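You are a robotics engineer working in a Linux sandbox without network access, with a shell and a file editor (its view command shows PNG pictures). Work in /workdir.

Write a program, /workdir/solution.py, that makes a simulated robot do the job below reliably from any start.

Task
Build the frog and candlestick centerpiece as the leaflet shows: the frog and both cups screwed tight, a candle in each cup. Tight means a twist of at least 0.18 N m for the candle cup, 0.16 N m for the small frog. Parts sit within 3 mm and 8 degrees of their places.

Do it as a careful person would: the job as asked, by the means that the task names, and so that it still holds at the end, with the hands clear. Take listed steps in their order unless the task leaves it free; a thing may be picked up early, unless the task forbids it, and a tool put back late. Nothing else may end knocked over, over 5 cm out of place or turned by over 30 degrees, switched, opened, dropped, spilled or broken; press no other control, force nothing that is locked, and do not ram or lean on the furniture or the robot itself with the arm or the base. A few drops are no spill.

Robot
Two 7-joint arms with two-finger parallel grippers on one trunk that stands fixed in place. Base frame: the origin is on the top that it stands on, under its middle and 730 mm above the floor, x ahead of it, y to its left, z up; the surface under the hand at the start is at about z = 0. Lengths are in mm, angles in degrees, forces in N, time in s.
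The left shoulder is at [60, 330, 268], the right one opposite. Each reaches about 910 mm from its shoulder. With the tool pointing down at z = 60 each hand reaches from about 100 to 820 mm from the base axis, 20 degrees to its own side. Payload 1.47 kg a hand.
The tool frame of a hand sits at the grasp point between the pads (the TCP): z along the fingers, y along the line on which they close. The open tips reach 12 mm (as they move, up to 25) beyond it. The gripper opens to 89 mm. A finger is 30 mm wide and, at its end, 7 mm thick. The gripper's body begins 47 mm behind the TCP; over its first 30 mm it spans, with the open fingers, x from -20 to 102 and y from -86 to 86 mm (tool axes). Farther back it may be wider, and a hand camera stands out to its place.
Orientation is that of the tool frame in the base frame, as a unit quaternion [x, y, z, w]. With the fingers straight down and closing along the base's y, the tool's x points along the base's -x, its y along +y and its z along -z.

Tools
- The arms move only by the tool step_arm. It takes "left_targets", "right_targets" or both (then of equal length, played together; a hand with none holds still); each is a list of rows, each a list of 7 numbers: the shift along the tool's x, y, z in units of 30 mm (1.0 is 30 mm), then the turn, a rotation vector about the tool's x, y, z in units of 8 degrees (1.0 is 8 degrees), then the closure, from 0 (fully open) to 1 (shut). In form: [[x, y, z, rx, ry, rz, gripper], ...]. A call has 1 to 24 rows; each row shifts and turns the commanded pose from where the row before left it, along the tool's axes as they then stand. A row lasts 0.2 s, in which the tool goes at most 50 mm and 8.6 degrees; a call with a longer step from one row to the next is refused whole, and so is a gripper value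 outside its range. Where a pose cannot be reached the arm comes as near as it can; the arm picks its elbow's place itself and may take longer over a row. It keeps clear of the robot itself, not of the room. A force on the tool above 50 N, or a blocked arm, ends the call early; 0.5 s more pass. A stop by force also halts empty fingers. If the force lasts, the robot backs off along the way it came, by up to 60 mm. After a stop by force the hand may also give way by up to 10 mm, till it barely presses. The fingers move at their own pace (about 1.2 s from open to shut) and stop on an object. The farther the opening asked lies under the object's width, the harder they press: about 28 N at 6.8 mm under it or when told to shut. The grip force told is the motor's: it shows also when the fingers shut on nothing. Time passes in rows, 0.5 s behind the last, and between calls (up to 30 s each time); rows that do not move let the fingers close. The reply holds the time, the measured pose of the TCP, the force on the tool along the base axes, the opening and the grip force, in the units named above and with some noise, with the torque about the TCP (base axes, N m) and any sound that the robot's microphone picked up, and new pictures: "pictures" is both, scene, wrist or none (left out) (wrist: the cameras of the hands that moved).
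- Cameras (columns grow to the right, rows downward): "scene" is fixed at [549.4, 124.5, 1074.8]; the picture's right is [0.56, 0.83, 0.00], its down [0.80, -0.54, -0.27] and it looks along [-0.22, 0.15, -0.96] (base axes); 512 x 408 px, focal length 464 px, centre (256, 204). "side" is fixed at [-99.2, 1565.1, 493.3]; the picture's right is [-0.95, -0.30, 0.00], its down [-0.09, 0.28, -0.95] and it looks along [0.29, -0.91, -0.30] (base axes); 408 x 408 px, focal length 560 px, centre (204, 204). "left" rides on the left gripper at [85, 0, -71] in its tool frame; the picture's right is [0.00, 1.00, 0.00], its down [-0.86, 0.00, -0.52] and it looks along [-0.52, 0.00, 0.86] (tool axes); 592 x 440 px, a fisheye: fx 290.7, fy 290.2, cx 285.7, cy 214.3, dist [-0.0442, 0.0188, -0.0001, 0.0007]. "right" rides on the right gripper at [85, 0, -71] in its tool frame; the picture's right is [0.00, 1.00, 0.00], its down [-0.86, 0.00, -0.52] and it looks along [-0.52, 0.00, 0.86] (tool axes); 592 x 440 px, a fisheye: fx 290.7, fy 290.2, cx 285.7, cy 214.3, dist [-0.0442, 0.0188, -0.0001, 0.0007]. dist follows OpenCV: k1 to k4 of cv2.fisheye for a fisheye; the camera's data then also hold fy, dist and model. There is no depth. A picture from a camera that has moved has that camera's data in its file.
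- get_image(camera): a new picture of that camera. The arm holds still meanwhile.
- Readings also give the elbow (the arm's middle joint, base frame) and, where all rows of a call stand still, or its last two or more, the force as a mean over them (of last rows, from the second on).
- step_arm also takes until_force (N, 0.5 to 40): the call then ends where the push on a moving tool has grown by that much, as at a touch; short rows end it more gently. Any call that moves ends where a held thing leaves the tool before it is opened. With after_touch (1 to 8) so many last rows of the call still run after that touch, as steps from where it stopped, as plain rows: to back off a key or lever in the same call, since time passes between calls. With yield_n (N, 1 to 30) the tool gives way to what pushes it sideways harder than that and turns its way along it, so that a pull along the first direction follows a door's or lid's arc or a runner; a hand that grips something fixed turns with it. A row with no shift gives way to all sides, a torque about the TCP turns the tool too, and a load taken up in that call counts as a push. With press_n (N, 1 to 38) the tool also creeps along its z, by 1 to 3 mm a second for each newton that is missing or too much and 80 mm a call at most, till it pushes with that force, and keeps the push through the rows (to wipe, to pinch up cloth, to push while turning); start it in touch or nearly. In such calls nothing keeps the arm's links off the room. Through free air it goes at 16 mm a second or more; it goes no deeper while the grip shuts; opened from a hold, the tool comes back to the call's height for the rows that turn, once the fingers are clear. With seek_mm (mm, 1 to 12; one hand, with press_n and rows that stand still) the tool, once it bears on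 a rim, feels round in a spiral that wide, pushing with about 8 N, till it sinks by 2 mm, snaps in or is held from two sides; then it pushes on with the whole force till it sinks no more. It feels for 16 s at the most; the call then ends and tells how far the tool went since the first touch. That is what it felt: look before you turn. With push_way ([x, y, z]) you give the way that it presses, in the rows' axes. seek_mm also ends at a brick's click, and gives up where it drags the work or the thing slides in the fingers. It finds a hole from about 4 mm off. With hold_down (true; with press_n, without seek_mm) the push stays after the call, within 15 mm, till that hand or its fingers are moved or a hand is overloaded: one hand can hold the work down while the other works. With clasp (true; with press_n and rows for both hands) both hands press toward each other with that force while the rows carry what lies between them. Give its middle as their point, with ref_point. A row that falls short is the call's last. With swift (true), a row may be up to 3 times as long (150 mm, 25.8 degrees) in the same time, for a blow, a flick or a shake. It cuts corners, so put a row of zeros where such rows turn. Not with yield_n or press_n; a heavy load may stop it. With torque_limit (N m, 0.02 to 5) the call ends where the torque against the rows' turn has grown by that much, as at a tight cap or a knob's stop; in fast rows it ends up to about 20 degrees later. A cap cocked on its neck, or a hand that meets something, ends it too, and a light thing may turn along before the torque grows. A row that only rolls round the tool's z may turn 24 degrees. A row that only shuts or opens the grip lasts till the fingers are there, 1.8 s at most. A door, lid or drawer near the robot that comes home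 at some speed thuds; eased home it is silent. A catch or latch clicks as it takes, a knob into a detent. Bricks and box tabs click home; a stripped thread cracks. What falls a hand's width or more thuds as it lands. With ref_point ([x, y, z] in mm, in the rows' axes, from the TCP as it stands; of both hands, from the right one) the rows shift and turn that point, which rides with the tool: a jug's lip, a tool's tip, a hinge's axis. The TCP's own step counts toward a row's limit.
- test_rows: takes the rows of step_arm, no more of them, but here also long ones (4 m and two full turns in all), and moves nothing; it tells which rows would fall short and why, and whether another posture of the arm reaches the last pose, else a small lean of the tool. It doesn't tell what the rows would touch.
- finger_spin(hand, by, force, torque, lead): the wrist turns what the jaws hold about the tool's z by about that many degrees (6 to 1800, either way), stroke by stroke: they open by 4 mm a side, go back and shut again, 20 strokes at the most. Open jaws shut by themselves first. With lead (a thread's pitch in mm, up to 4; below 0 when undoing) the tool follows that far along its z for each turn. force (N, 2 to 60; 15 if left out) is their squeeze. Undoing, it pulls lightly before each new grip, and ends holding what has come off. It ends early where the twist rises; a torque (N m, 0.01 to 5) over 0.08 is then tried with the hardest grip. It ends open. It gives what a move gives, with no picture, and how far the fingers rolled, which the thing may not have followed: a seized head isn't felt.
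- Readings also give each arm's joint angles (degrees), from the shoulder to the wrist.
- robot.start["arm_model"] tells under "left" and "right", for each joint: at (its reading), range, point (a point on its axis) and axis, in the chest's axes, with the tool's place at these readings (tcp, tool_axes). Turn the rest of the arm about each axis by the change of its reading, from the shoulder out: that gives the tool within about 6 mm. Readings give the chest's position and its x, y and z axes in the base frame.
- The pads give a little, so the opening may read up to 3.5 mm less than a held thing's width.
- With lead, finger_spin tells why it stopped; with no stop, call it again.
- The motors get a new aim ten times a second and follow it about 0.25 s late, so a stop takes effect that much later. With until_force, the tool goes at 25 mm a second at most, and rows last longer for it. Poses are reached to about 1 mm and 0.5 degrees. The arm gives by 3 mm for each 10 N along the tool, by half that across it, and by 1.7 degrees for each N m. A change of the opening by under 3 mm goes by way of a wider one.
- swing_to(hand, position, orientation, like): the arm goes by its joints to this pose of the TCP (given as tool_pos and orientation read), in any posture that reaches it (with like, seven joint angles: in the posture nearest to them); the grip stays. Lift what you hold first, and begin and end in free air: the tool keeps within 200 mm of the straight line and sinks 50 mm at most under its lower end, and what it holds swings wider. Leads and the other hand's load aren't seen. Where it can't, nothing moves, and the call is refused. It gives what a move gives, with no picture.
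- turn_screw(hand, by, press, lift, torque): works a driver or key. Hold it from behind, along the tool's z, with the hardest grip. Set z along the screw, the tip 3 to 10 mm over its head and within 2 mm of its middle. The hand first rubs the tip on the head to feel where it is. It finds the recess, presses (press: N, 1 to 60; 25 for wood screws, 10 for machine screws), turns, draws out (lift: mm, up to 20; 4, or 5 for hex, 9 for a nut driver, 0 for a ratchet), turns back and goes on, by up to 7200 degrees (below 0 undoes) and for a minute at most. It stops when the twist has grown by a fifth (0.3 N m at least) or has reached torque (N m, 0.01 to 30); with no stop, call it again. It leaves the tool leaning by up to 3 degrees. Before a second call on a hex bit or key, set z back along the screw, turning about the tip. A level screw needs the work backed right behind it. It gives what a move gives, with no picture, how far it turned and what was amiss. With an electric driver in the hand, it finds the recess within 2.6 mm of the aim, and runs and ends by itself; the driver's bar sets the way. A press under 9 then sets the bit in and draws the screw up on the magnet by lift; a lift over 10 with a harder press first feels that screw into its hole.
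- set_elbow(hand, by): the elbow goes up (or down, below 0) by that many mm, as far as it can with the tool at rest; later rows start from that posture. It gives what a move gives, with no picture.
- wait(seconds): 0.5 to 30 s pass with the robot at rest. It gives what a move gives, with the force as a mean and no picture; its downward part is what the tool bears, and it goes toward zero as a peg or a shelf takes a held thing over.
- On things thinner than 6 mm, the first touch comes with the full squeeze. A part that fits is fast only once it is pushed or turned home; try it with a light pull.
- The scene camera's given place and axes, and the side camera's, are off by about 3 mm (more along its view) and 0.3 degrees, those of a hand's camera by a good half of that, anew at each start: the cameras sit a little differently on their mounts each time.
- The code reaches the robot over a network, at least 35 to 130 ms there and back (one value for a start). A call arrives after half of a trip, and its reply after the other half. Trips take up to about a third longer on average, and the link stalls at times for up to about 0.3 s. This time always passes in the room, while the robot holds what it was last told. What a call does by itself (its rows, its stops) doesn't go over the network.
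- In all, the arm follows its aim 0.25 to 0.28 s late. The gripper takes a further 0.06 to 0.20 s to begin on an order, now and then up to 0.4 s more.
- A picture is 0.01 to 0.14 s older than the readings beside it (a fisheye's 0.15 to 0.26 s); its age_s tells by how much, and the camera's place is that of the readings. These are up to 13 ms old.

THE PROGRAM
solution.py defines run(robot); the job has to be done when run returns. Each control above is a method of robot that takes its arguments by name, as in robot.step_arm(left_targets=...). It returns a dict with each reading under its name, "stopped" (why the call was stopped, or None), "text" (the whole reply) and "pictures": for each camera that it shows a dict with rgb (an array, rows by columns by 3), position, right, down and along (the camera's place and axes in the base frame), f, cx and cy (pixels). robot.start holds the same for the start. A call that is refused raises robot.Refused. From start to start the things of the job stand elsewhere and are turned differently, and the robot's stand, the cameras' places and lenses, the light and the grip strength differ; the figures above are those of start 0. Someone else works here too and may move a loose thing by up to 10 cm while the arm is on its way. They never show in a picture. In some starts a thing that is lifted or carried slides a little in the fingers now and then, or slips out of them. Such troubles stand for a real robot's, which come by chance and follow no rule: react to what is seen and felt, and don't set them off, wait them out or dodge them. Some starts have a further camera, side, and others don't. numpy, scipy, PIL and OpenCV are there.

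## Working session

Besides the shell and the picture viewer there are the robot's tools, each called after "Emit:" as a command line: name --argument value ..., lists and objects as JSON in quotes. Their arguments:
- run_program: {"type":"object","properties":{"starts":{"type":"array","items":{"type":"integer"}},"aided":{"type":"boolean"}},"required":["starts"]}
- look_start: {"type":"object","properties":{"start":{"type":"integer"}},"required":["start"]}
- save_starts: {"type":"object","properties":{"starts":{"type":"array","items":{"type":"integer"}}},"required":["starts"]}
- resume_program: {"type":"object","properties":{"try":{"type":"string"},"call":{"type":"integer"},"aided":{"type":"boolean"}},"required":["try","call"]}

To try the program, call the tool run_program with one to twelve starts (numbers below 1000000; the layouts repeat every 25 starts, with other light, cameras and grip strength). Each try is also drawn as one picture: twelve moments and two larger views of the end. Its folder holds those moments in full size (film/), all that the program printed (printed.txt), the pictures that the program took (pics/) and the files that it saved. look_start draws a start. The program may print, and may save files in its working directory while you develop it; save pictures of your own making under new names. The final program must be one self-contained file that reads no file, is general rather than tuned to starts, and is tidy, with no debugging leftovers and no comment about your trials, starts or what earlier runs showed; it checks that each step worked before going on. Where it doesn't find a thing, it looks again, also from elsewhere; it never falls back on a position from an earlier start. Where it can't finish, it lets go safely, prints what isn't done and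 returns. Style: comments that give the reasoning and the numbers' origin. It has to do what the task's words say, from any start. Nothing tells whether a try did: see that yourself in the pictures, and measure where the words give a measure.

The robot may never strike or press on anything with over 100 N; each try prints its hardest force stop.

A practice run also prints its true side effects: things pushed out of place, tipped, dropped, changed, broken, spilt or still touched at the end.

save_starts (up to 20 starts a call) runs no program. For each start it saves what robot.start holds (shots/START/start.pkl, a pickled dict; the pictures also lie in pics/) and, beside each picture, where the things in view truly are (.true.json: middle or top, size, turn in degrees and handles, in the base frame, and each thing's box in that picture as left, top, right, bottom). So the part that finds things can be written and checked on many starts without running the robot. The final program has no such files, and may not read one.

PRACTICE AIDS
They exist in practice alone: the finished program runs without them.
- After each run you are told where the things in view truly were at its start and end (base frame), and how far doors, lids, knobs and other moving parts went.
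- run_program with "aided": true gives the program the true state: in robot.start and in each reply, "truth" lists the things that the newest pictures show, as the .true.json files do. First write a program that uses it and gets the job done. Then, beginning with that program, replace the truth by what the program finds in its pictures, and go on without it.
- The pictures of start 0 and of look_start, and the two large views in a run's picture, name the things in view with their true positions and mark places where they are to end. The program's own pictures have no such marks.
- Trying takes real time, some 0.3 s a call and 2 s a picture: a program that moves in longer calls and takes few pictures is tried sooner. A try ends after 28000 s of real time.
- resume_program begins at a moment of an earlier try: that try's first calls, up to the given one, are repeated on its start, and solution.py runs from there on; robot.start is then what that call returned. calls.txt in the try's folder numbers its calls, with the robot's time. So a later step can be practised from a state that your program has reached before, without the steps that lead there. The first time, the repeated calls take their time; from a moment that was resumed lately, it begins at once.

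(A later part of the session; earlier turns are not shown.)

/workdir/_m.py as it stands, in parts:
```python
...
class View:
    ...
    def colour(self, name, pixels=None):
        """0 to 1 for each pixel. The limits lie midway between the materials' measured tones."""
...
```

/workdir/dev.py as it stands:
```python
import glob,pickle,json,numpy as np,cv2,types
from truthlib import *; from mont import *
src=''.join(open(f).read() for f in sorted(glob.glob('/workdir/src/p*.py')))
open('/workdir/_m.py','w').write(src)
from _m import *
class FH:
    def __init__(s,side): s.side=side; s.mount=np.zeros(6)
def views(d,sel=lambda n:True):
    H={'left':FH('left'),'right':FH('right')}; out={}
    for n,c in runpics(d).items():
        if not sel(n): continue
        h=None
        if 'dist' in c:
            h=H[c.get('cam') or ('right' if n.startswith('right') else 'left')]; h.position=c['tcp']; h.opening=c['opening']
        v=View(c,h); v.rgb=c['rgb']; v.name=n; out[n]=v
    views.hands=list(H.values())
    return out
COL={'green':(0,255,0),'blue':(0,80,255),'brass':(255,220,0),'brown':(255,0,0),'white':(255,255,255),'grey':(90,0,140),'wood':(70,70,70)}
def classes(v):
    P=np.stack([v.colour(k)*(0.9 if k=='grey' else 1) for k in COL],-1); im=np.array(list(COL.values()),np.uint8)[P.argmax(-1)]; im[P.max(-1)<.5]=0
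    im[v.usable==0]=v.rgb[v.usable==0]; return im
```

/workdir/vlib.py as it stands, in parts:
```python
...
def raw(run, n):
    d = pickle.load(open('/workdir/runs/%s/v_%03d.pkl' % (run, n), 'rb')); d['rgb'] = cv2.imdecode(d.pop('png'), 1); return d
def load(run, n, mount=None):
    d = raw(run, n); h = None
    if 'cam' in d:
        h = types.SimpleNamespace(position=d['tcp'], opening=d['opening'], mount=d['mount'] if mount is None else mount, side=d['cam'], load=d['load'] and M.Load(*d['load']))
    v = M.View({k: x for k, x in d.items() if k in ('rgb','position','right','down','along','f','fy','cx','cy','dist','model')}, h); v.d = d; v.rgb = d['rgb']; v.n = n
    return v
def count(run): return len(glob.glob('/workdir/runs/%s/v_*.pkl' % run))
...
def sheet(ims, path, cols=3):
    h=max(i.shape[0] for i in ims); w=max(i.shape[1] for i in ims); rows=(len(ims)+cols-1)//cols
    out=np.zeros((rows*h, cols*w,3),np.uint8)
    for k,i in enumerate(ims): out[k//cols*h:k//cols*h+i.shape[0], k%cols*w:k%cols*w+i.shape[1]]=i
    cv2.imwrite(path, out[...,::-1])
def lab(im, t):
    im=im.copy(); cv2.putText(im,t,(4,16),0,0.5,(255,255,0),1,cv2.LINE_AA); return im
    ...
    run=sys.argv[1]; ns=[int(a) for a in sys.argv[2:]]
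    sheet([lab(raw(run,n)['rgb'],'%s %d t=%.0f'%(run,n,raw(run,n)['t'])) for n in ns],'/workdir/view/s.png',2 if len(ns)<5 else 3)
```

```bash
cd /workdir; grep -c "leant on" runs/030*/log.txt | tr '\n' ' '; echo; awk '$2>=615 && $2<=1160' runs/030_start43/log.txt | grep -v "mounts\|step n=[0-9]* \[.*\] $" | cut -c1-230 | head -120
```

```text
runs/030_start37/log.txt:0 runs/030_start38/log.txt:0 runs/030_start39/log.txt:0 runs/030_start40/log.txt:0 runs/030_start41/log.txt:0 runs/030_start42/log.txt:0 runs/030_start43/log.txt:0 runs/030_start44/log.txt:0 runs/030_start45/log.txt:0 runs/030_start46/log.txt:0 runs/030_start47/log.txt:0 runs/030_start48/log.txt:0 
 308  617.4   = shows (pic82, pic83, pic84) round foot tall -> True
 308  617.4 >> do_step ball bead tall (real 1516)
 308  617.4 >> pick ball bead tall 
 309  617.4   = choose [54] -> Way(15.0 right goal [ 250.8 -573.8   27.4] yaw -52 lean 0)
 312  622.4   = locate pic85 Part(ball bead [ 250.8 -573.8] 0.59) -> False
 313  624.1 PRINT ball bead: the ball bead is not where it was
 313  624.1 >> look_for ball bead 
 319  636.2   = find_stray <<run_path>.Table object at 0x7efe908a5fd0> (pic86, pic87, pic88) ball bead [ 250.1 -574.6   95. ] -> Part(ball bead [ 250.9 -573.9] 0.97)
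 319  636.2 >> pick ball bead tall 
 320  636.2   = choose [54] -> Way(14.8 right goal [ 248.8 -514.    27.4] yaw -54 lean 0)
 323  647.1   = locate pic89 Part(ball bead [ 248.8 -514. ] 0.66) -> True
 324  650.4     r step n=2 until_force=3 [ 246.8 -514.5   34.6] F [-0.2  0.3 -1. ] T-0.01 op 48.5 0.0 q [ 0 10] 
 325  651.2     r step n=1 until_force=6 [ 249.  -515.2   28.8] F [-0.1  1.   0.5] T0.02 op 48.5 0.0 q [-1 10] 
 326  652.1     r step n=1 until_force=6 [ 249.5 -514.6   28.6] F [-0.3  0.1  0.6] T0.01 op 48.5 0.1 q [ 0 10] 
 327  652.9     r step n=1 until_force=6 [ 250.  -513.6   26.4] F [-0.3  0.2  0.4] T-0.01 op 48.5 0.0 q [ 0 10] 
 328  653.8     r step n=1 until_force=6 [ 248.4 -514.6   27.6] F [ 0.2 -0.6  0.3] T0.02 op 48.5 0.1 q [ 0 11] 
 329  653.8   = still_there pic90 Part(ball bead [ 249.1 -514.4] 0.66) -> True
 333  659.3 >> fit right[ball bead [ 0.3 -0.  27.6] 0.0] [27] tall 
 334  659.3   = choose [27] -> Way(15.0 right goal [ 346.8 -281.2  136.5] yaw 10 lean 0)
 336  663.2     r set_ by=400 [ 346.  -278.9  268.7] F [0.6 0.8 0.3] T-0.02 op 33.0 28.0 q [11 -7] ['right hand out of reach, approached as far as the arm can: row 1']
 338  665.3     r set_ by=400 [ 346.5 -279.3  266.1] F [-0.4 -0.1 -0.6] T-0.04 op 33.0 28.4 q [11 -7] ['right hand out of reach, approached as far as the arm can: row 1']
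 339  665.3   TRUE in hand ball bead [ 0.4 -0.2 -0. ] tilt 1
 339  665.3   = track pic91 True Base([ 381.6 -379.8] 109.45) 0.69 ['three-rod base [382.0, -380.0, 90.0] yaw -71.0 tilt 0']
 340  668.4     r step n=2 until_force=3 [ 346.  -282.   215.8] F [-0.7  0.5  0.1] T-0.01 op 33.0 27.8 q [12 -7] 
 341  669.3     r step n=1 until_force=3 [ 347.4 -281.   212.8] F [-0.3 -0.1  0.7] T0.02 op 33.0 28.2 q [12 -7] 
 342  670.1     r step n=1 until_force=3 [ 344.9 -280.3  211.5] F [0.8 0.3 0.1] T-0.01 op 33.0 28.4 q [12 -7] 
 343  670.9     r step n=1 until_force=3 [ 345.  -280.3  211.5] F [-0.1  0.4  1.1] T0.00 op 33.0 27.8 q [12 -7] 
 344  671.8     r step n=1 until_force=3 [ 346.3 -280.3  210.7] F [0.5 0.1 0.5] T0.01 op 33.0 27.9 q [12 -7] 
 345  671.8   TRUE in hand ball bead [ 0.4 -0.2 -0.4] tilt 1
 345  671.8   = track pic92 True Base([ 381.9 -380.2] 109.27) 0.67 ['three-rod base [382.0, -380.0, 90.0] yaw -71.0 tilt 0']
 346  673.6     r step n=6 until_force=3 [ 348.  -280.   205.3] F [ 0.3 -0.2 -0.5] T0.01 op 33.0 27.4 q [12 -7] ["stopped in row 4 (right hand): the force on the tool changed by as much as was asked; the commanded pose now lies on
 347  674.6     r step n=5 until_force=4 yield_n=1.5 [ 348.3 -280.1  205.4] F [-0.8 -0.6  0.1] T0.01 op 33.0 28.0 q [12 -7] ["stopped in row 3 (right hand): the force on the tool changed by as much as was asked; the commanded pose
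 348  683.5     r step n=3 press_n=5 seek_mm=5 push_way=3 [ 346.9 -280.8  132.9] F [-1.8 -0.7  2.9] T-0.02 op 33.0 27.9 q [14 -7] ['the right tool went since the first touch: [-1.3, -0.7, -72.3]']
 348  683.5   = enter right[ball bead [ 0.3 -0.  27.6] 0.0] 179.50 -> True
 348  683.5 >> slide_home right[ball bead [ 0.3 -0.  27.6] 0.0] tall 
 352  688.1   = shows (pic93) ball bead tall -> True
 352  688.1   = track pic93 True Base([ 382.  -380.1] 109.54) 0.72 ['three-rod base [382.0, -380.0, 90.0] yaw -71.0 tilt 0']
 352  688.1 >> do_step vase spindle tall (real 1626)
 352  688.1 >> pick vase spindle tall 
 353  688.1   = choose [297] -> Way(15.0 right goal [ 157.6 -735.3   28.3] yaw -76 lean 0)
 356  694.9   = locate pic94 Part(vase spindle [ 157.6 -735.3] 0.51) -> False
 357  696.6 PRINT vase spindle: the vase spindle is not where it was
 357  696.6 >> look_for vase spindle 
 363  708.7   = find_stray <<run_path>.Table object at 0x7efe908a5fd0> (pic95, pic96, pic97) vase spindle [ 160.3 -737.3  116.7] -> Part(vase spindle [ -23.7 -298.1] 0.39 tilt 98 az 85)
 409  789.4   = find_stray <<run_path>.Table object at 0x7efe908a5fd0> [25] vase spindle [ 160.3 -737.3  116.7] -> Part(vase spindle [ 389.5 -730.3] 0.64)
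 409  789.4 >> pick vase spindle tall 
 410  789.4   = choose [270] -> Way(15.0 right goal [312.1  37.4  28.3] yaw 56 lean 0)
 414  829.3   = locate pic120 Part(vase spindle [312.1  37.4] 0.87) -> True
 415  833.5     r step n=2 until_force=3 [314.1  38.8  32.8] F [0.  0.4 0.4] T0.01 op 49.1 0.1 q [31 13] 
 416  834.4     r step n=1 until_force=6 [312.4  37.3  30.9] F [ 0.5 -0.2  0.5] T-0.04 op 49.1 0.1 q [31 13] 
 417  835.2     r step n=1 until_force=6 [312.3  36.   28.4] F [ 0.  -0.1 -1. ] T0.00 op 49.1 0.0 q [31 13] 
 418  836.0     r step n=1 until_force=6 [312.4  36.   29.5] F [ 0.1 -0.4 -0.4] T-0.02 op 49.1 0.0 q [31 14] 
 419  836.9     r step n=1 until_force=6 [312.4  36.9  28.1] F [-0.2 -0.2  0.7] T0.01 op 49.1 0.1 q [31 13] 
 420  836.9   = still_there pic121 Part(vase spindle [312.8  36.8] 0.87) -> True
 424  842.6 >> fit right[vase spindle [ 0.3  0.  28.1] 0.0] [27] tall 
 425  842.6   = choose [27] -> Way(15.0 right goal [ 346.6 -281.2  136.5] yaw 10 lean 0)
 428  847.4     r set_ by=400 [ 345.  -279.5  266.2] F [ 0.6 -0.6 -0.2] T-0.02 op 34.1 27.9 q [10 -6] ['right hand out of reach, approached as far as the arm can: row 1']
 429  847.4   SLID pic122 [ 0.3  0.  28.1] [ 0.3  0.  24.7]
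 429  847.4   TRUE in hand vase spindle [-0.2 -0.5  3.6] tilt 0
 429  847.4   = track pic122 True Base([ 381.7 -379.9] 109.44) 0.67 ['three-rod base [382.0, -380.0, 90.0] yaw -71.0 tilt 0']
 430  850.6     r step n=2 until_force=3 [ 343.6 -280.5  213.2] F [ 0.7  0.1 -0.3] T0.00 op 34.1 28.2 q [11 -6] 
 431  851.4     r step n=1 until_force=3 [ 345.8 -280.6  208.9] F [ 0.6  0.  -0.2] T-0.01 op 34.1 27.8 q [11 -6] 
 432  852.2     r step n=1 until_force=3 [ 345.7 -280.6  209.1] F [-0.3  1.   0.1] T0.00 op 34.1 27.9 q [11 -6] 
 433  853.1     r step n=1 until_force=3 [ 346.9 -282.2  208.5] F [ 0.1  0.2 -0.6] T0.01 op 34.1 28.2 q [11 -6] 
 434  853.9     r step n=1 until_force=3 [ 346.5 -281.4  208.5] F [ 0.1 -0.3 -0.6] T-0.01 op 34.1 27.8 q [11 -6] 
 435  853.9   TRUE in hand vase spindle [ 0.3 -0.3  3.8] tilt 0
 435  853.9   = track pic123 True Base([ 382.  -380.1] 109.48) 0.68 ['three-rod base [382.0, -380.0, 90.0] yaw -71.0 tilt 0']
 436  856.1     r step n=6 until_force=3 [ 347.1 -280.7  195.7] F [-0.5 -0.6 -0.4] T-0.03 op 34.1 28.4 q [11 -6] 
 436  856.1   = enter right[vase spindle [ 0.3  0.  24.7] 0.0] 179.50 -> True
 436  856.1 >> slide_home right[vase spindle [ 0.3  0.  24.7] 0.0] tall 
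 437  859.8     r step n=15 until_force=6 yield_n=1.5 [ 347.  -280.4  137.3] F [-1.8  0.3 -0.6] T0.03 op 34.1 27.8 q [12 -6] 
 441  864.5   = shows (pic124) vase spindle tall -> False
 441  864.5 >> look_for vase spindle 
 447  876.6   = find_stray <<run_path>.Table object at 0x7efe908a5fd0> (pic125, pic126, pic127) vase spindle [ 346.  -280.9  267.4] -> Part(vase spindle [ 383.7 -736.7] 0.62 tilt 33 az 180)
 493  971.8   = find_stray <<run_path>.Table object at 0x7efe908a5fd0> [25] vase spindle [ 346.  -280.9  267.4] -> Part(vase spindle [ 389.5 -730.9] 0.78)
 493  971.8 >> pick vase spindle tall 
 494  971.8   = choose [243] -> Way(8.5 right goal [ 389.5 -730.9   28.3] yaw -51 lean 0)
 497 1006.2   = locate pic150 Part(vase spindle [ 389.5 -730.9] 0.78) -> False
 498 1007.8 PRINT vase spindle: the vase spindle is not where it was
 498 1007.8 >> look_for vase spindle 
 504 1019.9   = find_stray <<run_path>.Table object at 0x7efe908a5fd0> (pic151, pic152, pic153) vase spindle [ 387.9 -729.7  114.8] -> Part(vase spindle [ 387.9 -729.7] 0.00)
 550 1083.5   = find_stray <<run_path>.Table object at 0x7efe908a5fd0> [25] vase spindle [ 387.9 -729.7  114.8] -> Part(vase spindle [ 388.8 -730.4] 0.73)
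 550 1083.5 >> pick vase spindle tall 
 551 1083.5   = choose [243] -> Way(7.5 right goal [ 388.8 -730.4   28.3] yaw -111 lean 0)
 554 1119.3   = locate pic176 Part(vase spindle [ 388.8 -730.4] 0.73) -> True
 555 1123.5     r step n=2 until_force=3 [ 383.  -727.8   31.8] F [-0.4  0.2  0.4] T0.01 op 48.9 0.1 q [-25  46] 
 556 1124.3     r step n=1 until_force=6 [ 387.6 -729.8   29.6] F [-0.2  0.9  0.1] T-0.02 op 48.9 0.0 q [-24  47] 
 557 1125.2     r step n=1 until_force=6 [ 388.1 -729.2   29.8] F [-0.4 -0.1 -0.4] T-0.01 op 48.9 0.1 q [-24  47] 
 558 1126.0     r step n=1 until_force=6 [ 389.1 -728.4   28.5] F [ 0.2 -0.4  0. ] T0.01 op 48.9 0.1 q [-24  47] 
 559 1126.8     r step n=1 until_force=6 [ 388.2 -729.6   29.6] F [-0.6 -0.2 -0.3] T0.00 op 48.9 0.0 q [-24  47] 
 560 1126.8   = still_there pic177 Part(vase spindle [ 388.2 -729.3] 0.73) -> True
 564 1132.6 >> fit right[vase spindle [-0.1  0.  28.7] 0.0] [27] tall 
 565 1132.6   = choose [27] -> Way(14.0 right goal [ 347.  -281.   136.5] yaw 70 lean 0)
 569 1140.5   TRUE in hand vase spindle [ 0.5 -0.1 -0.5] tilt 0
 569 1140.5   = track pic178 True Base([ 382.  -380.1] 109.48) 0.65 ['three-rod base [382.0, -380.0, 90.0] yaw -71.0 tilt 0']
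 570 1143.6     r step n=2 until_force=3 [ 348.7 -281.8  218.2] F [-0.4 -0.2 -1. ] T-0.01 op 34.1 27.2 q [ -9 -55] 
 571 1144.5     r step n=1 until_force=3 [ 346.7 -280.2  214. ] F [ 0.   0.1 -0.2] T-0.02 op 34.1 27.5 q [ -9 -55] 
 572 1145.3     r step n=1 until_force=3 [ 346.7 -280.4  211.8] F [-0.9 -0.4  1.3] T0.00 op 34.1 28.4 q [ -9 -55] 
 573 1146.2     r step n=1 until_force=3 [ 347.4 -281.4  212.6] F [ 0.4 -0.6 -0.5] T-0.02 op 34.1 28.1 q [ -9 -55] 
 574 1146.2   TRUE in hand vase spindle [ 0.3 -0.5 -0.1] tilt 0
 574 1146.2   = track pic179 True Base([ 382.2 -380.6] 109.48) 0.62 ['three-rod base [382.0, -380.0, 90.0] yaw -71.0 tilt 0']
 575 1148.3     r step n=6 until_force=3 [ 347.5 -281.   200.5] F [0.4 1.  0.1] T0.00 op 34.1 28.3 q [ -9 -55] 
 575 1148.3   = enter right[vase spindle [-0.1  0.  28.7] 0.0] 179.50 -> True
 575 1148.3 >> slide_home right[vase spindle [-0.1  0.  28.7] 0.0] tall 
 576 1151.8     r step n=16 until_force=6 yield_n=1.5 [ 347.8 -281.   149.6] F [-0.9 -1.   0.4] T0.00 op 34.1 27.8 q [-10 -55] ["stopped in row 15 (right hand): the force on the tool changed by as much as was asked; the commanded 
 577 1153.0     r step n=4 until_force=10 yield_n=1.5 [ 347.8 -280.8  149.3] F [-1.5 -0.6 -0.8] T0.01 op 34.1 27.8 q [-10 -55] ["stopped in row 3 (right hand): the force on the tool changed by as much as was asked; the commanded p
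 579 1155.6 PRINT vase spindle: the vase spindle does not go down
 579 1155.6 >> fit right[vase spindle [-0.1  0.  28.7] 0.0] [27] tall 
 580 1155.6   = choose [27] -> Way(14.0 right goal [ 347.3 -281.7  136.5] yaw -50 lean 0)
```

```bash
cd /workdir && awk '$2>=430 && $2<=618' runs/030_start43/log.txt | grep "  = \|PRINT\|>>" | cut -c1-200; python3 - <<'EOF'
from vlib import *
run='030_start43'; ims=[]
for n in (85,94,124,150,125,126):
    v=load(run,n); ims.append(lab(v.rgb,'%d'%n))
for n in (94,124,150):
    v=load(run,n); ims.append(np.repeat((v.colour('white')*255).astype(np.uint8)[...,None],3,2))
sheet(ims,'view/s.png',3)
EOF
```

```text
 218  439.4   = resists right 0.19 -> True
 221  442.4   = track pic51 True Base([ 381.7 -380. ] 109.38) 0.63 ['three-rod base [382.0, -380.0, 90.0] yaw -71.0 tilt 0']
 221  442.4 >> do_step round foot tall (real 804)
 221  442.4 >> pick round foot tall 
 222  442.4   = choose [279] -> Way(15.0 right goal [ 353.  -639.8   24.1] yaw -47 lean 0)
 225  449.7   = locate pic52 Part(round foot [ 353.  -639.8] 0.51) -> True
 230  455.2   = still_there pic53 Part(round foot [ 351.1 -639.5] 0.51) -> True
 234  461.3 >> fit right[round foot [-0.5  0.  24.6] 0.0] [27] tall 
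 235  461.3   = choose [27] -> Way(15.0 right goal [ 347.3 -280.9  136.5] yaw 10 lean 0)
 239  466.5   = track pic54 True Base([ 382.1 -379.5] 109.43) 0.60 ['three-rod base [382.0, -380.0, 90.0] yaw -71.0 tilt 0']
 244  472.0   = track pic55 True Base([ 381.8 -380.3] 109.29) 0.62 ['three-rod base [382.0, -380.0, 90.0] yaw -71.0 tilt 0']
 245  474.2   = enter right[round foot [-0.5  0.  24.6] 0.0] 179.50 -> True
 245  474.2 >> slide_home right[round foot [-0.5  0.  24.6] 0.0] tall 
 250  482.6   = shows (pic56) round foot tall -> False
 250  482.6 >> look_for round foot 
 256  494.7   = find_stray <<run_path>.Table object at 0x7efe908a5fd0> (pic57, pic58, pic59) round foot [ 347.  -281.2  265.6] -> Part(round foot [ 540.5 -494.4] 0.45)
 302  575.0   = find_stray <<run_path>.Table object at 0x7efe908a5fd0> [25] round foot [ 347.  -281.2  265.6] -> Part(round foot [-10.4 335.6] 0.42 tilt 90 az -35)
 308  617.4   = shows (pic82, pic83, pic84) round foot tall -> True
 308  617.4 >> do_step ball bead tall (real 1516)
 308  617.4 >> pick ball bead tall 
 309  617.4   = choose [54] -> Way(15.0 right goal [ 250.8 -573.8   27.4] yaw -52 lean 0)
```

View /workdir/view/s.png

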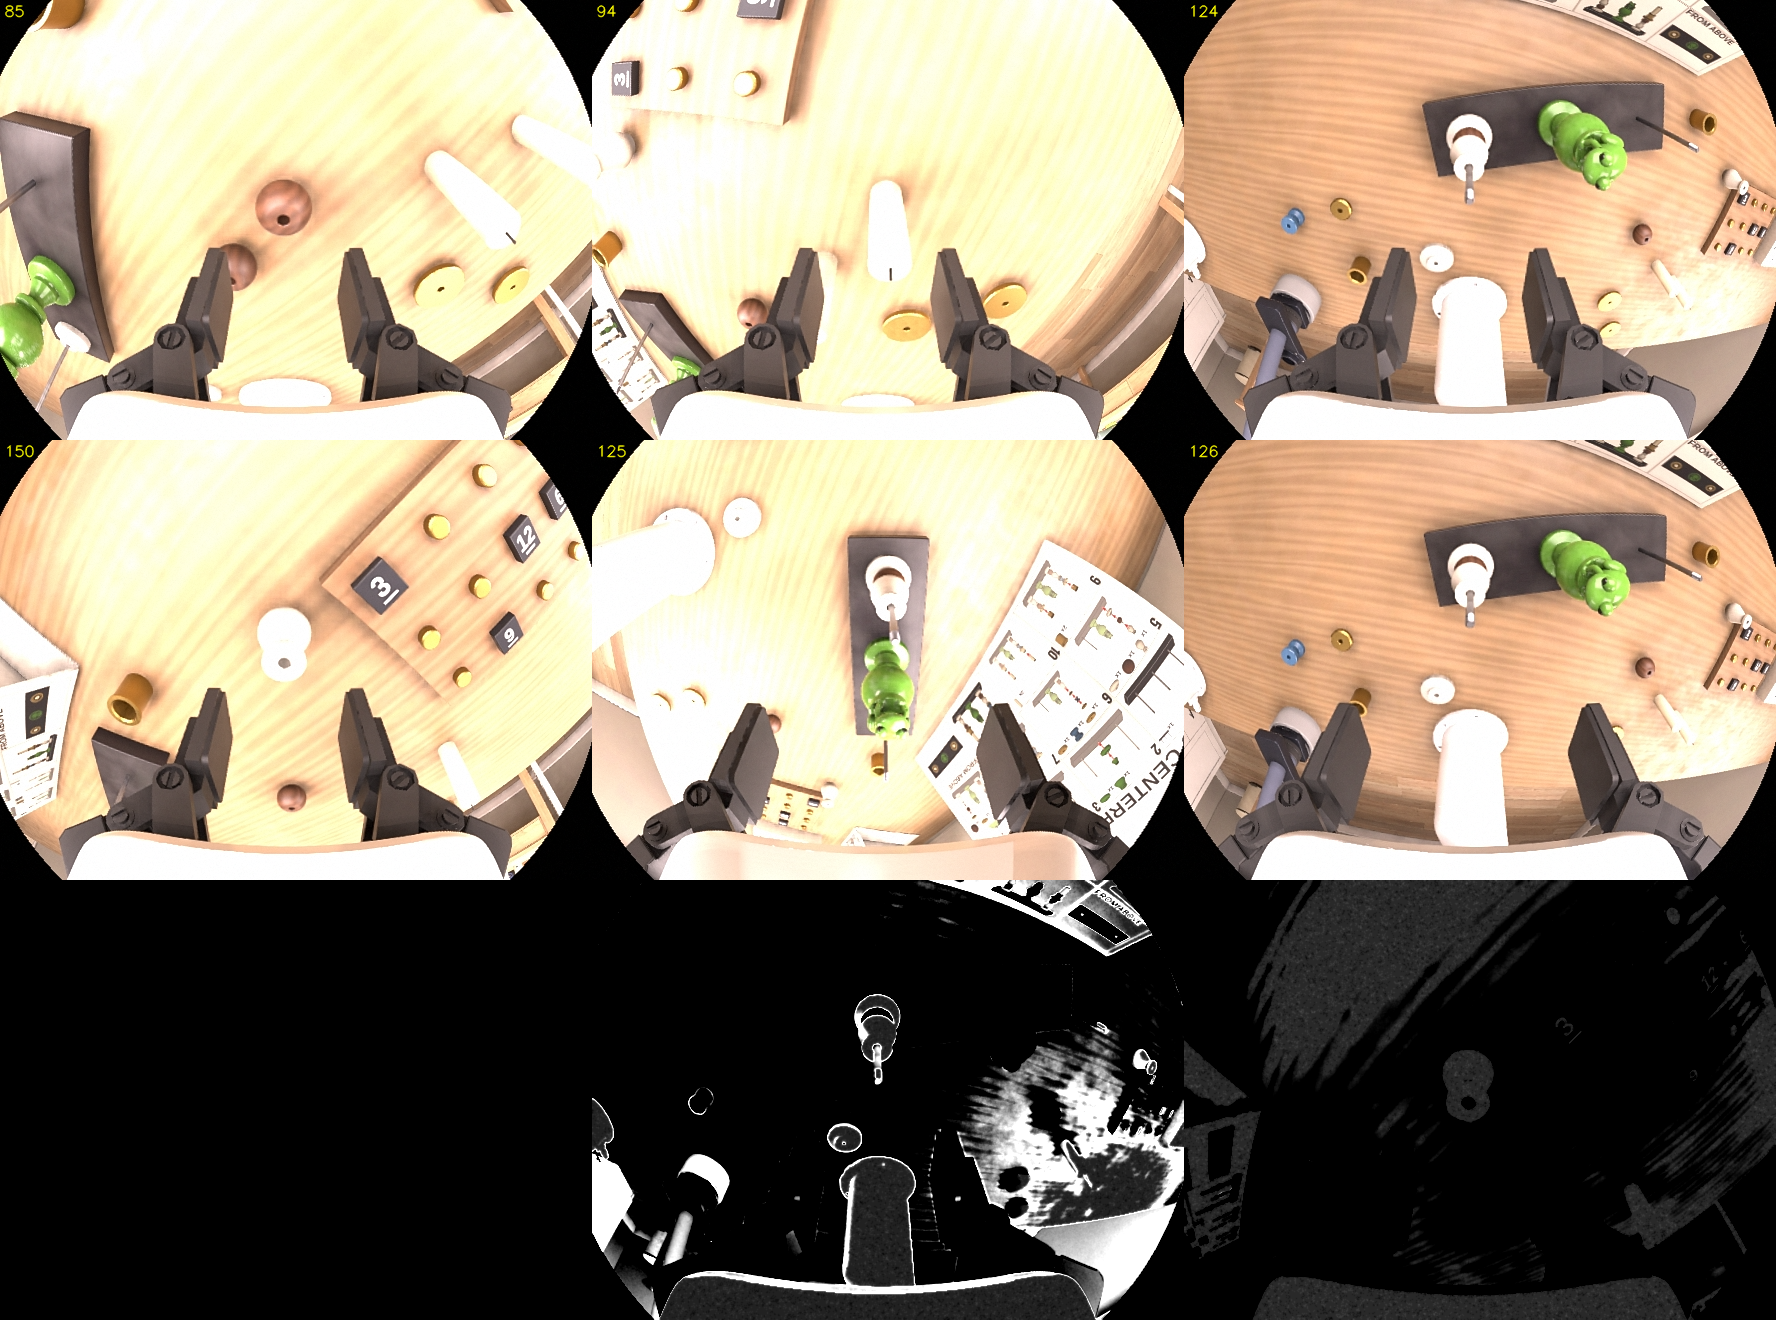

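```bash
cd /workdir && awk '$2>=478 && $2<=970' runs/030_start38/log.txt | grep "round foot\|PRINT" | cut -c1-200; echo; awk '$2>=245 && $2<=420' runs/030_start46/log.txt | grep "  = \|PRINT\|>>\|TRUE\|SLID" | cut -c1-160; echo; awk '$2>=1005' runs/030_start46/log.txt | grep "  = \|PRINT\|>>\|TRUE\|SLID\|fing\|torque_limit" | cut -c1-330 | awk '$2<1060 || $2>1130'
```

```text
 225  483.1   = locate pic50 Part(round foot [118.3 208.3] 0.89) -> False
 226  484.8 PRINT round foot: the round foot is not where it was
 226  484.8 >> look_for round foot 
 234  505.5   = find_stray <<run_path>.Table object at 0x7fc9f46f5e80> (pic51, pic52, pic53) round foot [122.4 190.7  83.1] -> Part(round foot [371.3 454.6] 0.54 tilt 90 az -175)
 280  595.7   = find_stray <<run_path>.Table object at 0x7fc9f46f5e80> [25] round foot [122.4 190.7  83.1] -> Part(round foot [ 219.3 -990.7] 0.62 tilt 90 az 15)
 280  595.7 >> pick round foot tall 
 287  637.8   = locate pic76 Part(round foot [  79.5 -228.2] 0.87) -> True
 293  643.6   = still_there pic77 Part(round foot [  80.8 -227.3] 0.87) -> True
 297  649.4 >> fit right[round foot [10.6  0.  26.7] 25.0] [12] tall 
 301  653.9   TRUE in hand round foot [-0.6 -0.2  1.3] tilt 2
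 307  661.9   TRUE in hand round foot [-0.9  0.5  1.3] tilt 2
 308  663.9   = enter right[round foot [10.6  0.  26.7] 25.0] 179.50 -> True
 308  663.9 >> slide_home right[round foot [10.6  0.  26.7] 25.0] tall 
 313  672.9   = shows (pic80) round foot tall -> True
 459  875.9 >> do_step round foot short (real 1796)
 459  875.9 >> look_for round foot 
 465  887.5   = find_stray <<run_path>.Table object at 0x7fc9f46f5e80> (pic106, pic107, pic108) round foot [358.9 117.2   0. ] -> Part(round foot [638.8 401.3] 0.43 tilt 90 az 0)
 510  964.9   = find_stray <<run_path>.Table object at 0x7fc9f46f5e80> [25] round foot [358.9 117.2   0. ] -> Part(round foot [ 219.4 -991. ] 0.64 tilt 90 az 15)
 510  964.9 PRINT Stopped: GiveUp('the round foot was not found')

 147  248.8   = shows (pic38) finial collar middle -> True
 147  248.8   = track pic38 True Base([349.8  64.7] 89.88) 0.60 ['three-rod base [350.0, 65.0, 90.0] yaw -90.0 tilt 0']
 147  248.8 >> do_step finial ball middle (real 549)
 147  248.8 >> pick finial ball middle 
 148  248.8   = choose [54] -> Way(15.0 left goal [ 381.5 -278.4   32.6] yaw -62 lean 0)
 151  255.2   = locate pic39 Part(finial ball [ 381.5 -278.4] 0.86) -> True
 156  261.5   = still_there pic40 Part(finial ball [ 380.8 -277.9] 0.86) -> True
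 160  267.9 >> fit left[finial ball [ 0.1 -0.  32.5] 0.0] [27] middle 
 161  267.9   = choose [27] -> Way(15.0 left goal [349.7  64.7 103.5] yaw -42 lean 0)
 164  272.8   TRUE in hand finial ball [ 0.3 -0.1  1.4] tilt 7
 164  272.8   = track pic41 True Base([349.2  64.8] 89.97) 0.61 ['three-rod base [350.0, 65.0, 90.0] yaw -90.0 tilt 0']
 170  279.9   TRUE in hand finial ball [ 0.5 -0.4  1.6] tilt 7
 170  279.9   = track pic42 True Base([348.9  64.6] 90.25) 0.61 ['three-rod base [350.0, 65.0, 90.0] yaw -90.0 tilt 0']
 173  287.2   = enter left[finial ball [ 0.1 -0.  32.5] 0.0] 128 -> True
 173  287.2 >> slide_home left[finial ball [ 0.1 -0.  32.5] 0.0] middle 
 177  292.1 PRINT finial ball: the finial ball does not go down
 177  292.1 >> fit left[finial ball [ 0.1 -0.  32.5] 0.0] [27] middle 
 178  292.1   = choose [27] -> Way(14.0 left goal [348.9  64.7 103.5] yaw -103 lean 0)
 181  296.5   TRUE in hand finial ball [0.6 0.2 0.8] tilt 6
 181  296.5   = track pic43 True Base([349.8  66. ] 90.05) 0.57 ['three-rod base [350.0, 65.0, 90.0] yaw -90.0 tilt 0']
 187  302.9   TRUE in hand finial ball [ 0.7 -0.5  1.3] tilt 6
 187  302.9   = track pic44 True Base([349.3  65.7] 90.02) 0.55 ['three-rod base [350.0, 65.0, 90.0] yaw -90.0 tilt 0']
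 190  310.1   = enter left[finial ball [ 0.1 -0.  32.5] 0.0] 128 -> True
 190  310.1 >> slide_home left[finial ball [ 0.1 -0.  32.5] 0.0] middle 
 194  315.1 PRINT finial ball: the finial ball does not go down
 194  315.1 >> fit left[finial ball [ 0.1 -0.  32.5] 0.0] [27] middle 
 195  315.1   = choose [27] -> Way(14.0 left goal [349.2  65.7 103.5] yaw 18 lean 0)
 198  321.1   TRUE in hand finial ball [0.6 0.2 1.3] tilt 5
 198  321.1   = track pic45 True Base([350.  65.] 90.07) 0.59 ['three-rod base [350.0, 65.0, 90.0] yaw -90.0 tilt 0']
 204  327.6   TRUE in hand finial ball [0.1 0.2 0.5] tilt 5
 204  327.6   = track pic46 True Base([350.2  64.9] 90.10) 0.64 ['three-rod base [350.0, 65.0, 90.0] yaw -90.0 tilt 0']
 205  330.5   = enter left[finial ball [ 0.1 -0.  32.5] 0.0] 128 -> True
 205  330.5 >> slide_home left[finial ball [ 0.1 -0.  32.5] 0.0] middle 
 209  336.4 PRINT finial ball: the finial ball does not go down
 209  336.4 >> set_down left[finial ball [ 0.1 -0.  32.5] 0.0]~ middle 
 210  336.4   = choose [324] -> Way(15.0 left goal [431.9 280.   32.5] yaw -8 lean 0)
 218  350.5 >> look_for finial ball 
 224  362.7   = find_stray <<run_path>.Table object at 0x7fcb4036dfd0> (pic47, pic48, pic49) finial ball [431.9 280.1  34.4] -> Part(finial ball [432.5 282.3] 1
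 224  362.7 >> pick finial ball middle 
 225  362.7   = choose [127] -> Way(14.0 left goal [432.5 282.3  32.6] yaw 53 lean 0)
 228  375.6   = locate pic50 Part(finial ball [432.5 282.3] 1.16) -> True
 233  382.1   = still_there pic51 Part(finial ball [432.8 281.6] 1.16) -> True
 237  387.9 >> fit left[finial ball [ 0.2 -0.  32.9] 0.0] [27] middle 
 238  387.9   = choose [27] -> Way(13.0 left goal [350.4  64.9 103.9] yaw -162 lean 0)
 242  396.9   TRUE in hand finial ball [ 0.2 -0.2  0.3] tilt 1
 242  396.9   = track pic52 True Base([350.3  65.3] 90.01) 0.64 ['three-rod base [350.0, 65.0, 90.0] yaw -90.0 tilt 0']
 248  403.3   TRUE in hand finial ball [-0.2  0.5 -0.2] tilt 1
 248  403.3   = track pic53 True Base([350.2  65. ] 90.09) 0.63 ['three-rod base [350.0, 65.0, 90.0] yaw -90.0 tilt 0']
 249  405.5   = enter left[finial ball [ 0.2 -0.  32.9] 0.0] 128 -> True
 249  405.5 >> slide_home left[finial ball [ 0.2 -0.  32.9] 0.0] middle 
 254  413.5   = shows (pic54) finial ball middle -> True
 254  413.5   = track pic54 True Base([350.2  65.3] 90.09) 0.73 ['three-rod base [350.0, 65.0, 90.0] yaw -90.0 tilt 0']
 254  413.5 >> do_step frog middle (real 789)
 254  413.5 >> pick frog middle 
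 255  413.5   = choose [54] -> Way(15.0 left goal [457.6  12.9  25.3] yaw -39 lean 0)

 585 1010.2   = locate pic112 Part(drip pan [108.3 160.2] 0.87) -> True
 589 1014.5   = still_there pic113 Part(drip pan [108.3 159.9] 0.87) -> True
 594 1020.8 PRINT the drip pan has slipped
 594 1020.8 >> look_for drip pan 
 603 1043.5   = find_stray <<run_path>.Table object at 0x7fcb4036dfd0> (pic114, pic115, pic116) drip pan [106.6 164.8  30.6] -> Part(drip pan [ 91.4 151.6] 1.21)
 603 1043.5 >> pick drip pan short 
 605 1054.4   = choose [337] -> Way(10.5 left goal [ 95.2 154.8  26.4] yaw -140 lean 10)
 658 1132.5     l step n=23 press_n=4 torque_limit=0.15 yield_n=2 [345.5 174.8 204.9] F [-0.9  0.5  3.8] T0.04 op 31.3 20.1 q [-47 -92] 
 660 1197.8     l fing by=1800 force=15 torque=0.27 lead=0.9 [343.  176.4 202.6] F [-0.6  0.4  0. ] T0.02 op 47.1 0.1 q [ -54 -175] ['fingers rolled: 990.0', 'strokes: 7']
 661 1261.8     l fing by=1800 force=15 torque=0.27 lead=0.9 [343.7 176.5 200.6] F [ 0.6 -0.2  0.3] T-0.01 op 47.1 0.0 q [ -22 -131] ['fingers rolled: 470.0', 'strokes: 7']
 662 1315.4     l fing by=1800 force=15 torque=0.27 lead=0.9 [344.6 177.2 199.7] F [ 0.2 -0.5  0.1] T0.00 op 46.0 0.1 q [-1 55] ['fingers rolled: 322.0', 'strokes: 6', 'stopped: the twist at the wrist rose to the torque asked for']
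 664 1320.7     l step n=10 torque_limit=0.216 [344.6 176.9 199.6] F [-0.3 -0.3 -0.3] T0.13 op 31.3 20.0 q [-2 46] 
 665 1321.9   = resists left 0.22 -> False
 666 1382.6     l fing by=1800 force=15 torque=0.27 lead=0.9 [342.9 177.1 197. ] F [-0.3 -0.4  0.7] T-0.02 op 46.8 0.1 q [ -58 -175] ['fingers rolled: 620.0', 'strokes: 8']
 667 1434.6     l fing by=1800 force=15 torque=0.27 lead=0.9 [344.6 178.3 196.5] F [ 0.1 -0.1 -0.3] T0.02 op 46.8 0.0 q [-29 -54] ['fingers rolled: 374.0', 'strokes: 5', 'stopped: the twist at the wrist rose to the torque asked for']
 669 1439.2     l step n=10 torque_limit=0.216 [344.3 178.3 196.4] F [-0.1 -0.1 -0.6] T0.10 op 31.1 19.7 q [-31 -63] 
 670 1440.5   = resists left 0.22 -> False
 671 1500.7     l fing by=1800 force=15 torque=0.27 lead=0.9 [346.  179.4 195.8] F [-1.  -0.3  0.4] T0.02 op 46.0 0.1 q [ -53 -175] ['fingers rolled: 670.0', 'strokes: 7']
 673 1503.0 PRINT Stopped: GiveUp('the candle cup does not get tight')
 675 1510.7 PRINT Not done: candle cup on the tall rod, candle cup on the short rod, candle on the short rod, candle on the tall rod
```

```bash
cd /workdir && awk '$2>=1043 && $2<=1135' runs/030_start46/log.txt | cut -c1-260 | tail -32; awk '$2>=1132 && $2<=1200' runs/030_start46/log.txt | cut -c1-300; grep -h "fing by" runs/030*/log.txt runs/028*/log.txt runs/025*/log.txt | sed 's/.*lead=0.9//' | cut -c1-200 | awk '{print}' | grep -o "T[-0-9.]* .*" | sed 's/op.*q//' | cut -c1-150 | head -150; python3 - <<'EOF'
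from vlib import *
ims=[lab(raw('030_start38',n)['rgb'],'38: %d'%n) for n in (50,51,52,53)]
n=count('030_start46'); ims+=[lab(raw('030_start46',k)['rgb'],'46: %d'%k) for k in (n-1,n)]
sheet(ims,'view/s.png',3)
EOF
```

```text
 632 1094.3 >> pick candle cup tall 
 633 1094.3   = choose [262] -> Way(14.5 left goal [ 234.5 -220.    30.6] yaw -42 lean 0)
 634 1097.5     l step n=5 [ 232.6 -220.2  269.9] F [ 0.5 -1.  -0.4] T-0.02 op 46.8 0.0 q [-26  24] 
 635 1099.4     l step n=6 [ 234.2 -220.    99.3] F [-0.4  0.8 -0.3] T0.01 op 46.8 0.0 q [-24  20] 
 636 1100.6     l set_ by=400 [ 234.  -220.1   99.7] F [-0.5  0.7  0. ] T-0.01 op 46.8 0.0 q [ 0 30] ['left hand out of reach, approached as far as the arm can: row 1']
 637 1100.6   = locate pic122 Part(candle cup [ 234.5 -220. ] 0.75) -> True
 638 1104.0     l step n=2 until_force=3 [ 235.4 -220.3   36.7] F [-0.1  0.   0.4] T-0.02 op 46.8 0.1 q [ 0 30] 
 639 1104.9     l step n=1 until_force=6 [ 235.6 -220.3   32.6] F [ 0.3 -0.4 -0.3] T0.03 op 46.8 0.1 q [ 0 30] 
 640 1105.7     l step n=1 until_force=6 [ 235.8 -219.5   30.7] F [ 0.4  0.5 -0.8] T0.00 op 46.8 0.0 q [ 0 30] 
 641 1105.7   = still_there pic123 Part(candle cup [ 235.7 -219.7] 0.75) -> True
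 642 1107.8     l step n=1 [ 235.7 -219.7   30.9] F [ 0.6 -0.1  0.4] T0.03 op 31.3 19.9 q [ 0 30] 
 642 1107.8   mounts [ 1.04 -0.12  0.96 -0.15 -0.15  0.14] [0.88 0.95 0.16 0.01 0.12 0.12]
 643 1109.1     l step n=1 [ 235.  -220.    34.7] F [ 0.3 -0.1 -0.6] T-0.02 op 31.3 20.4 q [ 0 30] 
 644 1110.5     l step n=4 [ 235.5 -219.1   99.7] F [-0.1  0.  -0.1] T0.02 op 31.3 19.5 q [ 0 30] 
 645 1112.1     l step n=4 [ 235.1 -219.5  271.5] F [-0.2 -0.5 -0.3] T0.00 op 31.3 20.2 q [ 2 30] 
 645 1112.1 >> fit left[candle cup [-0.   0.  30.9] 0.0] (Way(13.3 left goal [345.8 175.4 201.9] yaw 72 lean 0), Way(13.2 left goal [345.7 175.4 201.9] yaw 82 lean 0), Way(13.0 left goal [345.7 175.4 201.9] yaw 92 lean 0)) tall 
 646 1112.1   = choose (Way(13.3 left goal [345.8 175.4 201.9] yaw 72 lean 0), Way(13.2 left goal [345.7 175.4 201.9] yaw 82 lean 0), Way(13.0 left goal [345.7 175.4 201.9] yaw 92 lean 0)) -> Way(13.3 left goal [345.8 175.4 201.9] yaw 72 lean 0)
 647 1116.3     l step n=16 [345.3 175.9 270.2] F [-0.1  0.5 -0.9] T0.03 op 31.3 20.0 q [-15 108] 
 648 1117.2     l set_ by=400 [345.5 175.9 270.1] F [-0.2 -0.3 -1.1] T-0.02 op 31.3 19.6 q [-15 108] ['left hand out of reach, approached as far as the arm can: row 1']
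 649 1118.5     l step n=3 [345.5 175.8 270.1] F [-0.2 -0.8 -0.5] T0.00 op 31.3 20.2 q [-15 108] 
 650 1119.4     l set_ by=400 [345.5 175.8 270.1] F [ 0.  -0.6 -0.2] T0.00 op 31.3 19.6 q [-15 108] ['left hand out of reach, approached as far as the arm can: row 1']
 651 1119.4   = track pic124 True Base([346.8  69.6] 90.35) 0.72 ['three-rod base [347.0, 70.0, 90.0] yaw -90.0 tilt 0']
 652 1122.5     l step n=2 until_force=3 [345.9 175.1 218.2] F [-0.4 -0.2 -0.4] T0.01 op 31.3 20.0 q [-15 107] 
 653 1123.4     l step n=1 until_force=3 [346.5 175.4 216.3] F [-0.1 -0.3 -0.2] T-0.01 op 31.3 20.4 q [-15 107] 
 654 1124.2     l step n=1 until_force=3 [346.3 174.2 214.7] F [ 1.1  0.1 -0.3] T0.00 op 31.3 19.9 q [-15 107] 
 655 1125.0     l step n=1 until_force=3 [346.2 174.3 214.5] F [-0.1  0.   0.5] T0.02 op 31.3 20.1 q [-15 107] 
 656 1125.0   = track pic125 True Base([346.8  69.6] 90.35) 0.66 ['three-rod base [347.0, 70.0, 90.0] yaw -90.0 tilt 0']
 657 1127.3     l step n=6 until_force=3 [345.9 175.4 205.7] F [-0.6 -1.4 -0.3] T-0.02 op 31.3 19.8 q [-15 107] ["stopped in row 6 (left hand): the force on the tool changed by as much as was asked; the commanded pose now lies on the row's line, as far along a
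 657 1127.3   = enter left[candle cup [-0.   0.  30.9] 0.0] 179.50 -> True
 657 1127.3 >> screw left[candle cup [-0.   0.  30.9] 0.0] 
 658 1132.5     l step n=23 press_n=4 torque_limit=0.15 yield_n=2 [345.5 174.8 204.9] F [-0.9  0.5  3.8] T0.04 op 31.3 20.1 q [-47 -92] 
 659 1133.9     l step n=8 until_force=3 [345.5 174.8 204.9] F [ 0.3 -0.7 -0.4] T-0.02 op 31.3 19.5 q [-47 -92] ["stopped in row 4 (left hand): the force on the tool changed by as much as was asked; the commanded pose now lies on the row's line, as far along a
 658 1132.5     l step n=23 press_n=4 torque_limit=0.15 yield_n=2 [345.5 174.8 204.9] F [-0.9  0.5  3.8] T0.04 op 31.3 20.1 q [-47 -92] 
 659 1133.9     l step n=8 until_force=3 [345.5 174.8 204.9] F [ 0.3 -0.7 -0.4] T-0.02 op 31.3 19.5 q [-47 -92] ["stopped in row 4 (left hand): the force on the tool changed by as much as was asked; the commanded pose now lies on the row's line, as far along as the tool got"]
 660 1197.8     l fing by=1800 force=15 torque=0.27 lead=0.9 [343.  176.4 202.6] F [-0.6  0.4  0. ] T0.02 op 47.1 0.1 q [ -54 -175] ['fingers rolled: 990.0', 'strokes: 7']
T-0.02  [  55 -171] ['fingers rolled: 970.0', 'strokes: 6']
T-0.02 ue asked for']
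T0.00  [ 51 175] ['fingers rolled: 980.0', 'strokes: 6']
T0.01 ue asked for']
T0.01  [ 41 160] ['fingers rolled: 970.0', 'strokes: 6']
T-0.03 ue asked for']
T-0.01  [  -2 -162] ['fingers rolled: 940.0', 'strokes: 6']
T0.00 ue asked for']
T0.03  [  10 -153] ['fingers rolled: 930.0', 'strokes: 6']
T-0.02 ue asked for']
T0.03  [  0 160] ['fingers rolled: 940.0', 'strokes: 6']
T0.03 ue asked for']
T-0.02  [ 19 150] ['fingers rolled: 930.0', 'strokes: 6']
T0.00 ue asked for']
T-0.02  [ -51 -175] ['fingers rolled: 900.0', 'strokes: 6']
T0.00 ue asked for']
T0.00  [ -52 -175] ['fingers rolled: 1010.0', 'strokes: 7']
T0.02 ue asked for']
T0.01  [ -57 -175] ['fingers rolled: 990.0', 'strokes: 7']
T-0.02 ue asked for']
T0.00  [  -6 -158] ['fingers rolled: 850.0', 'strokes: 5']
T-0.01 ue asked for']
T0.00  [-10 167] ['fingers rolled: 950.0', 'strokes: 6']
T-0.02 ue asked for']
T-0.02  [  22 -151] ['fingers rolled: 930.0', 'strokes: 6']
T-0.02 ue asked for']
T-0.04  [  36 -153] ['fingers rolled: 940.0', 'strokes: 6']
T-0.01 ue asked for']
T0.00  [ 48 175] ['fingers rolled: 980.0', 'strokes: 6']
T-0.01 ue asked for']
T-0.02  [  20 -150] ['fingers rolled: 930.0', 'strokes: 6']
T0.02 ue asked for']
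T-0.01  [ 50 175] ['fingers rolled: 980.0', 'strokes: 6']
T0.01 ue asked for']
T0.02  [  53 -175] ['fingers rolled: 970.0', 'strokes: 6']
T0.01 ue asked for']
T0.03  [ 32 157] ['fingers rolled: 940.0', 'strokes: 6']
T0.01 ue asked for']
T0.03  [  54 -161] ['fingers rolled: 960.0', 'strokes: 6']
T-0.01 ue asked for']
T0.01  [ 59 175] ['fingers rolled: 980.0', 'strokes: 6']
T-0.04 ue asked for']
T0.01  [ 33 156] ['fingers rolled: 940.0', 'strokes: 6']
T-0.01 ue asked for']
T0.00  [ 46 176] ['fingers rolled: 980.0', 'strokes: 6']
T-0.01 ue asked for']
T0.03  [   5 -157] ['fingers rolled: 940.0', 'strokes: 6']
T0.00 ue asked for']
T0.02  [ -54 -175] ['fingers rolled: 990.0', 'strokes: 7']
T-0.01  [ -22 -131] ['fingers rolled: 470.0', 'strokes: 7']
T0.00 ue asked for']
T-0.02  [ -58 -175] ['fingers rolled: 620.0', 'strokes: 8']
T0.02 ue asked for']
T0.02  [ -53 -175] ['fingers rolled: 670.0', 'strokes: 7']
T-0.03  [ 28 160] ['fingers rolled: 940.0', 'strokes: 6']
T0.01 ue asked for']
T-0.02  [ 26 148] ['fingers rolled: 930.0', 'strokes: 6']
T-0.01 ue asked for']
T0.01  [ 22 155] ['fingers rolled: 940.0', 'strokes: 6']
T-0.02 ue asked for']
T0.01  [  54 -172] ['fingers rolled: 970.0', 'strokes: 6']
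T-0.01 ue asked for']
T0.06  [ 42 168] ['fingers rolled: 980.0', 'strokes: 6']
T0.00 ue asked for']
T0.01  [ 37 154] ['fingers rolled: 940.0', 'strokes: 6']
T0.00 ue asked for']
T0.00  [  58 -166] ['fingers rolled: 970.0', 'strokes: 6']
T0.04 ue asked for']
T-0.01  [ 52 175] ['fingers rolled: 980.0', 'strokes: 6']
T-0.01 ue asked for']
T-0.03  [ 42 169] ['fingers rolled: 980.0', 'strokes: 6']
T-0.01 ue asked for']
T0.00  [  -5 -160] ['fingers rolled: 940.0', 'strokes: 6']
T-0.01 ue asked for']
T0.00  [ -55 -175] ['fingers rolled: 990.0', 'strokes: 7']
T-0.01 ue asked for']
T-0.01  [  18 -151] ['fingers rolled: 930.0', 'strokes: 6']
T0.03 ue asked for']
T0.01  [ -53 -175] ['fingers rolled: 900.0', 'strokes: 6']
T0.00 ue asked for']
T0.00  [ -51 -175] ['fingers rolled: 1000.0', 'strokes: 7']
T-0.01 ue asked for']
T-0.01  [ -58 -175] ['fingers rolled: 1010.0', 'strokes: 7']
T0.02 ue asked for']
T0.03  [ -54 -176] ['fingers rolled: 990.0', 'strokes: 7']
T0.03 ue asked for']
T0.02  [ -54 -175] ['fingers rolled: 990.0', 'strokes: 7']
T-0.02 ue asked for']
T-0.01  [ -52 -176] ['fingers rolled: 990.0', 'strokes: 7']
T0.00 ue asked for']
T-0.01  [  62 -170] ['fingers rolled: 970.0', 'strokes: 6']
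T0.01 ue asked for']
T0.01  [ 40 171] ['fingers rolled: 980.0', 'strokes: 6']
T-0.03 ue asked for']
T-0.02  [  21 -151] ['fingers rolled: 930.0', 'strokes: 6']
T0.02 ue asked for']
T0.03  [  32 -150] ['fingers rolled: 930.0', 'strokes: 6']
T0.01 ue asked for']
T-0.01  [  2 161] ['fingers rolled: 940.0', 'strokes: 6']
T0.04 ue asked for']
T-0.01  [ 34 150] ['fingers rolled: 940.0', 'strokes: 6']
T-0.01 ue asked for']
T0.01  [ 46 176] ['fingers rolled: 980.0', 'strokes: 6']
T0.02 ue asked for']
T-0.02  [ 50 175] ['fingers rolled: 980.0', 'strokes: 6']
T0.01 ue asked for']
T-0.01  [ 51 176] ['fingers rolled: 990.0', 'strokes: 7']
T0.00 ue asked for']
T0.01  [ 54 175] ['fingers rolled: 990.0', 'strokes: 7']
T0.02 ue asked for']
T-0.01  [142 176] ['fingers rolled: 930.0', 'strokes: 6']
T-0.01 ue asked for']
T0.04  [131 172] ['stops so far: 1', 'fingers rolled: 920.0', 'strokes: 6']
T0.00 ue asked for']
T0.01  [ -9 175] ['fingers rolled: 880.0', 'strokes: 5']
T-0.02 ue asked for']
T-0.03  [ -58 -175] ['fingers rolled: 990.0', 'strokes: 7']
T0.02 ue asked for']
T0.00  [  34 -155] ['fingers rolled: 940.0', 'strokes: 6']
T0.02 ue asked for']
T0.04  [ 54 175] ['fingers rolled: 990.0', 'strokes: 7']
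T-0.02 ue asked for']
T0.00  [ 53 175] ['fingers rolled: 1010.0', 'strokes: 7']
T-0.01 ue asked for']
T0.01  [ 11 157] ['fingers rolled: 940.0', 'strokes: 6']
T-0.02 ue asked for']
T-0.01  [ -48 -175] ['fingers rolled: 980.0', 'strokes: 6']
T0.02 ue asked for']
T0.01  [ -53 -175] ['fingers rolled: 1000.0', 'strokes: 7']
T0.02 ue asked for']
T0.00  [ -52 -176] ['fingers rolled: 980.0', 'strokes: 6']
T0.00 ue asked for']
T-0.03  [ 33 148] ['fingers rolled: 850.0', 'strokes: 5']
T0.00 ue asked for']
T0.00  [ 68 175] ['fingers rolled: 980.0', 'strokes: 6']
T-0.02 ue asked for']
T0.01  [  50 -162] ['fingers rolled: 960.0', 'strokes: 6']
T0.01 ue asked for']
T0.02  [ 16 150] ['fingers rolled: 930.0', 'strokes: 6']
T0.02 ue asked for']
T0.01  [ 11 152] ['fingers rolled: 930.0', 'strokes: 6']
T-0.01 ue asked for']
T0.00  [ 64 176] ['fingers rolled: 980.0', 'strokes: 6']
T-0.02 ue asked for']
T0.01  [ 52 175] ['fingers rolled: 890.0', 'strokes: 5']
T0.00 ue asked for']
T0.02  [ 69 175] ['fingers rolled: 980.0', 'strokes: 6']
T0.00 ue asked for']
T-0.01  [ 46 171] ['fingers rolled: 980.0', 'strokes: 6']
T0.02 ue asked for']
```

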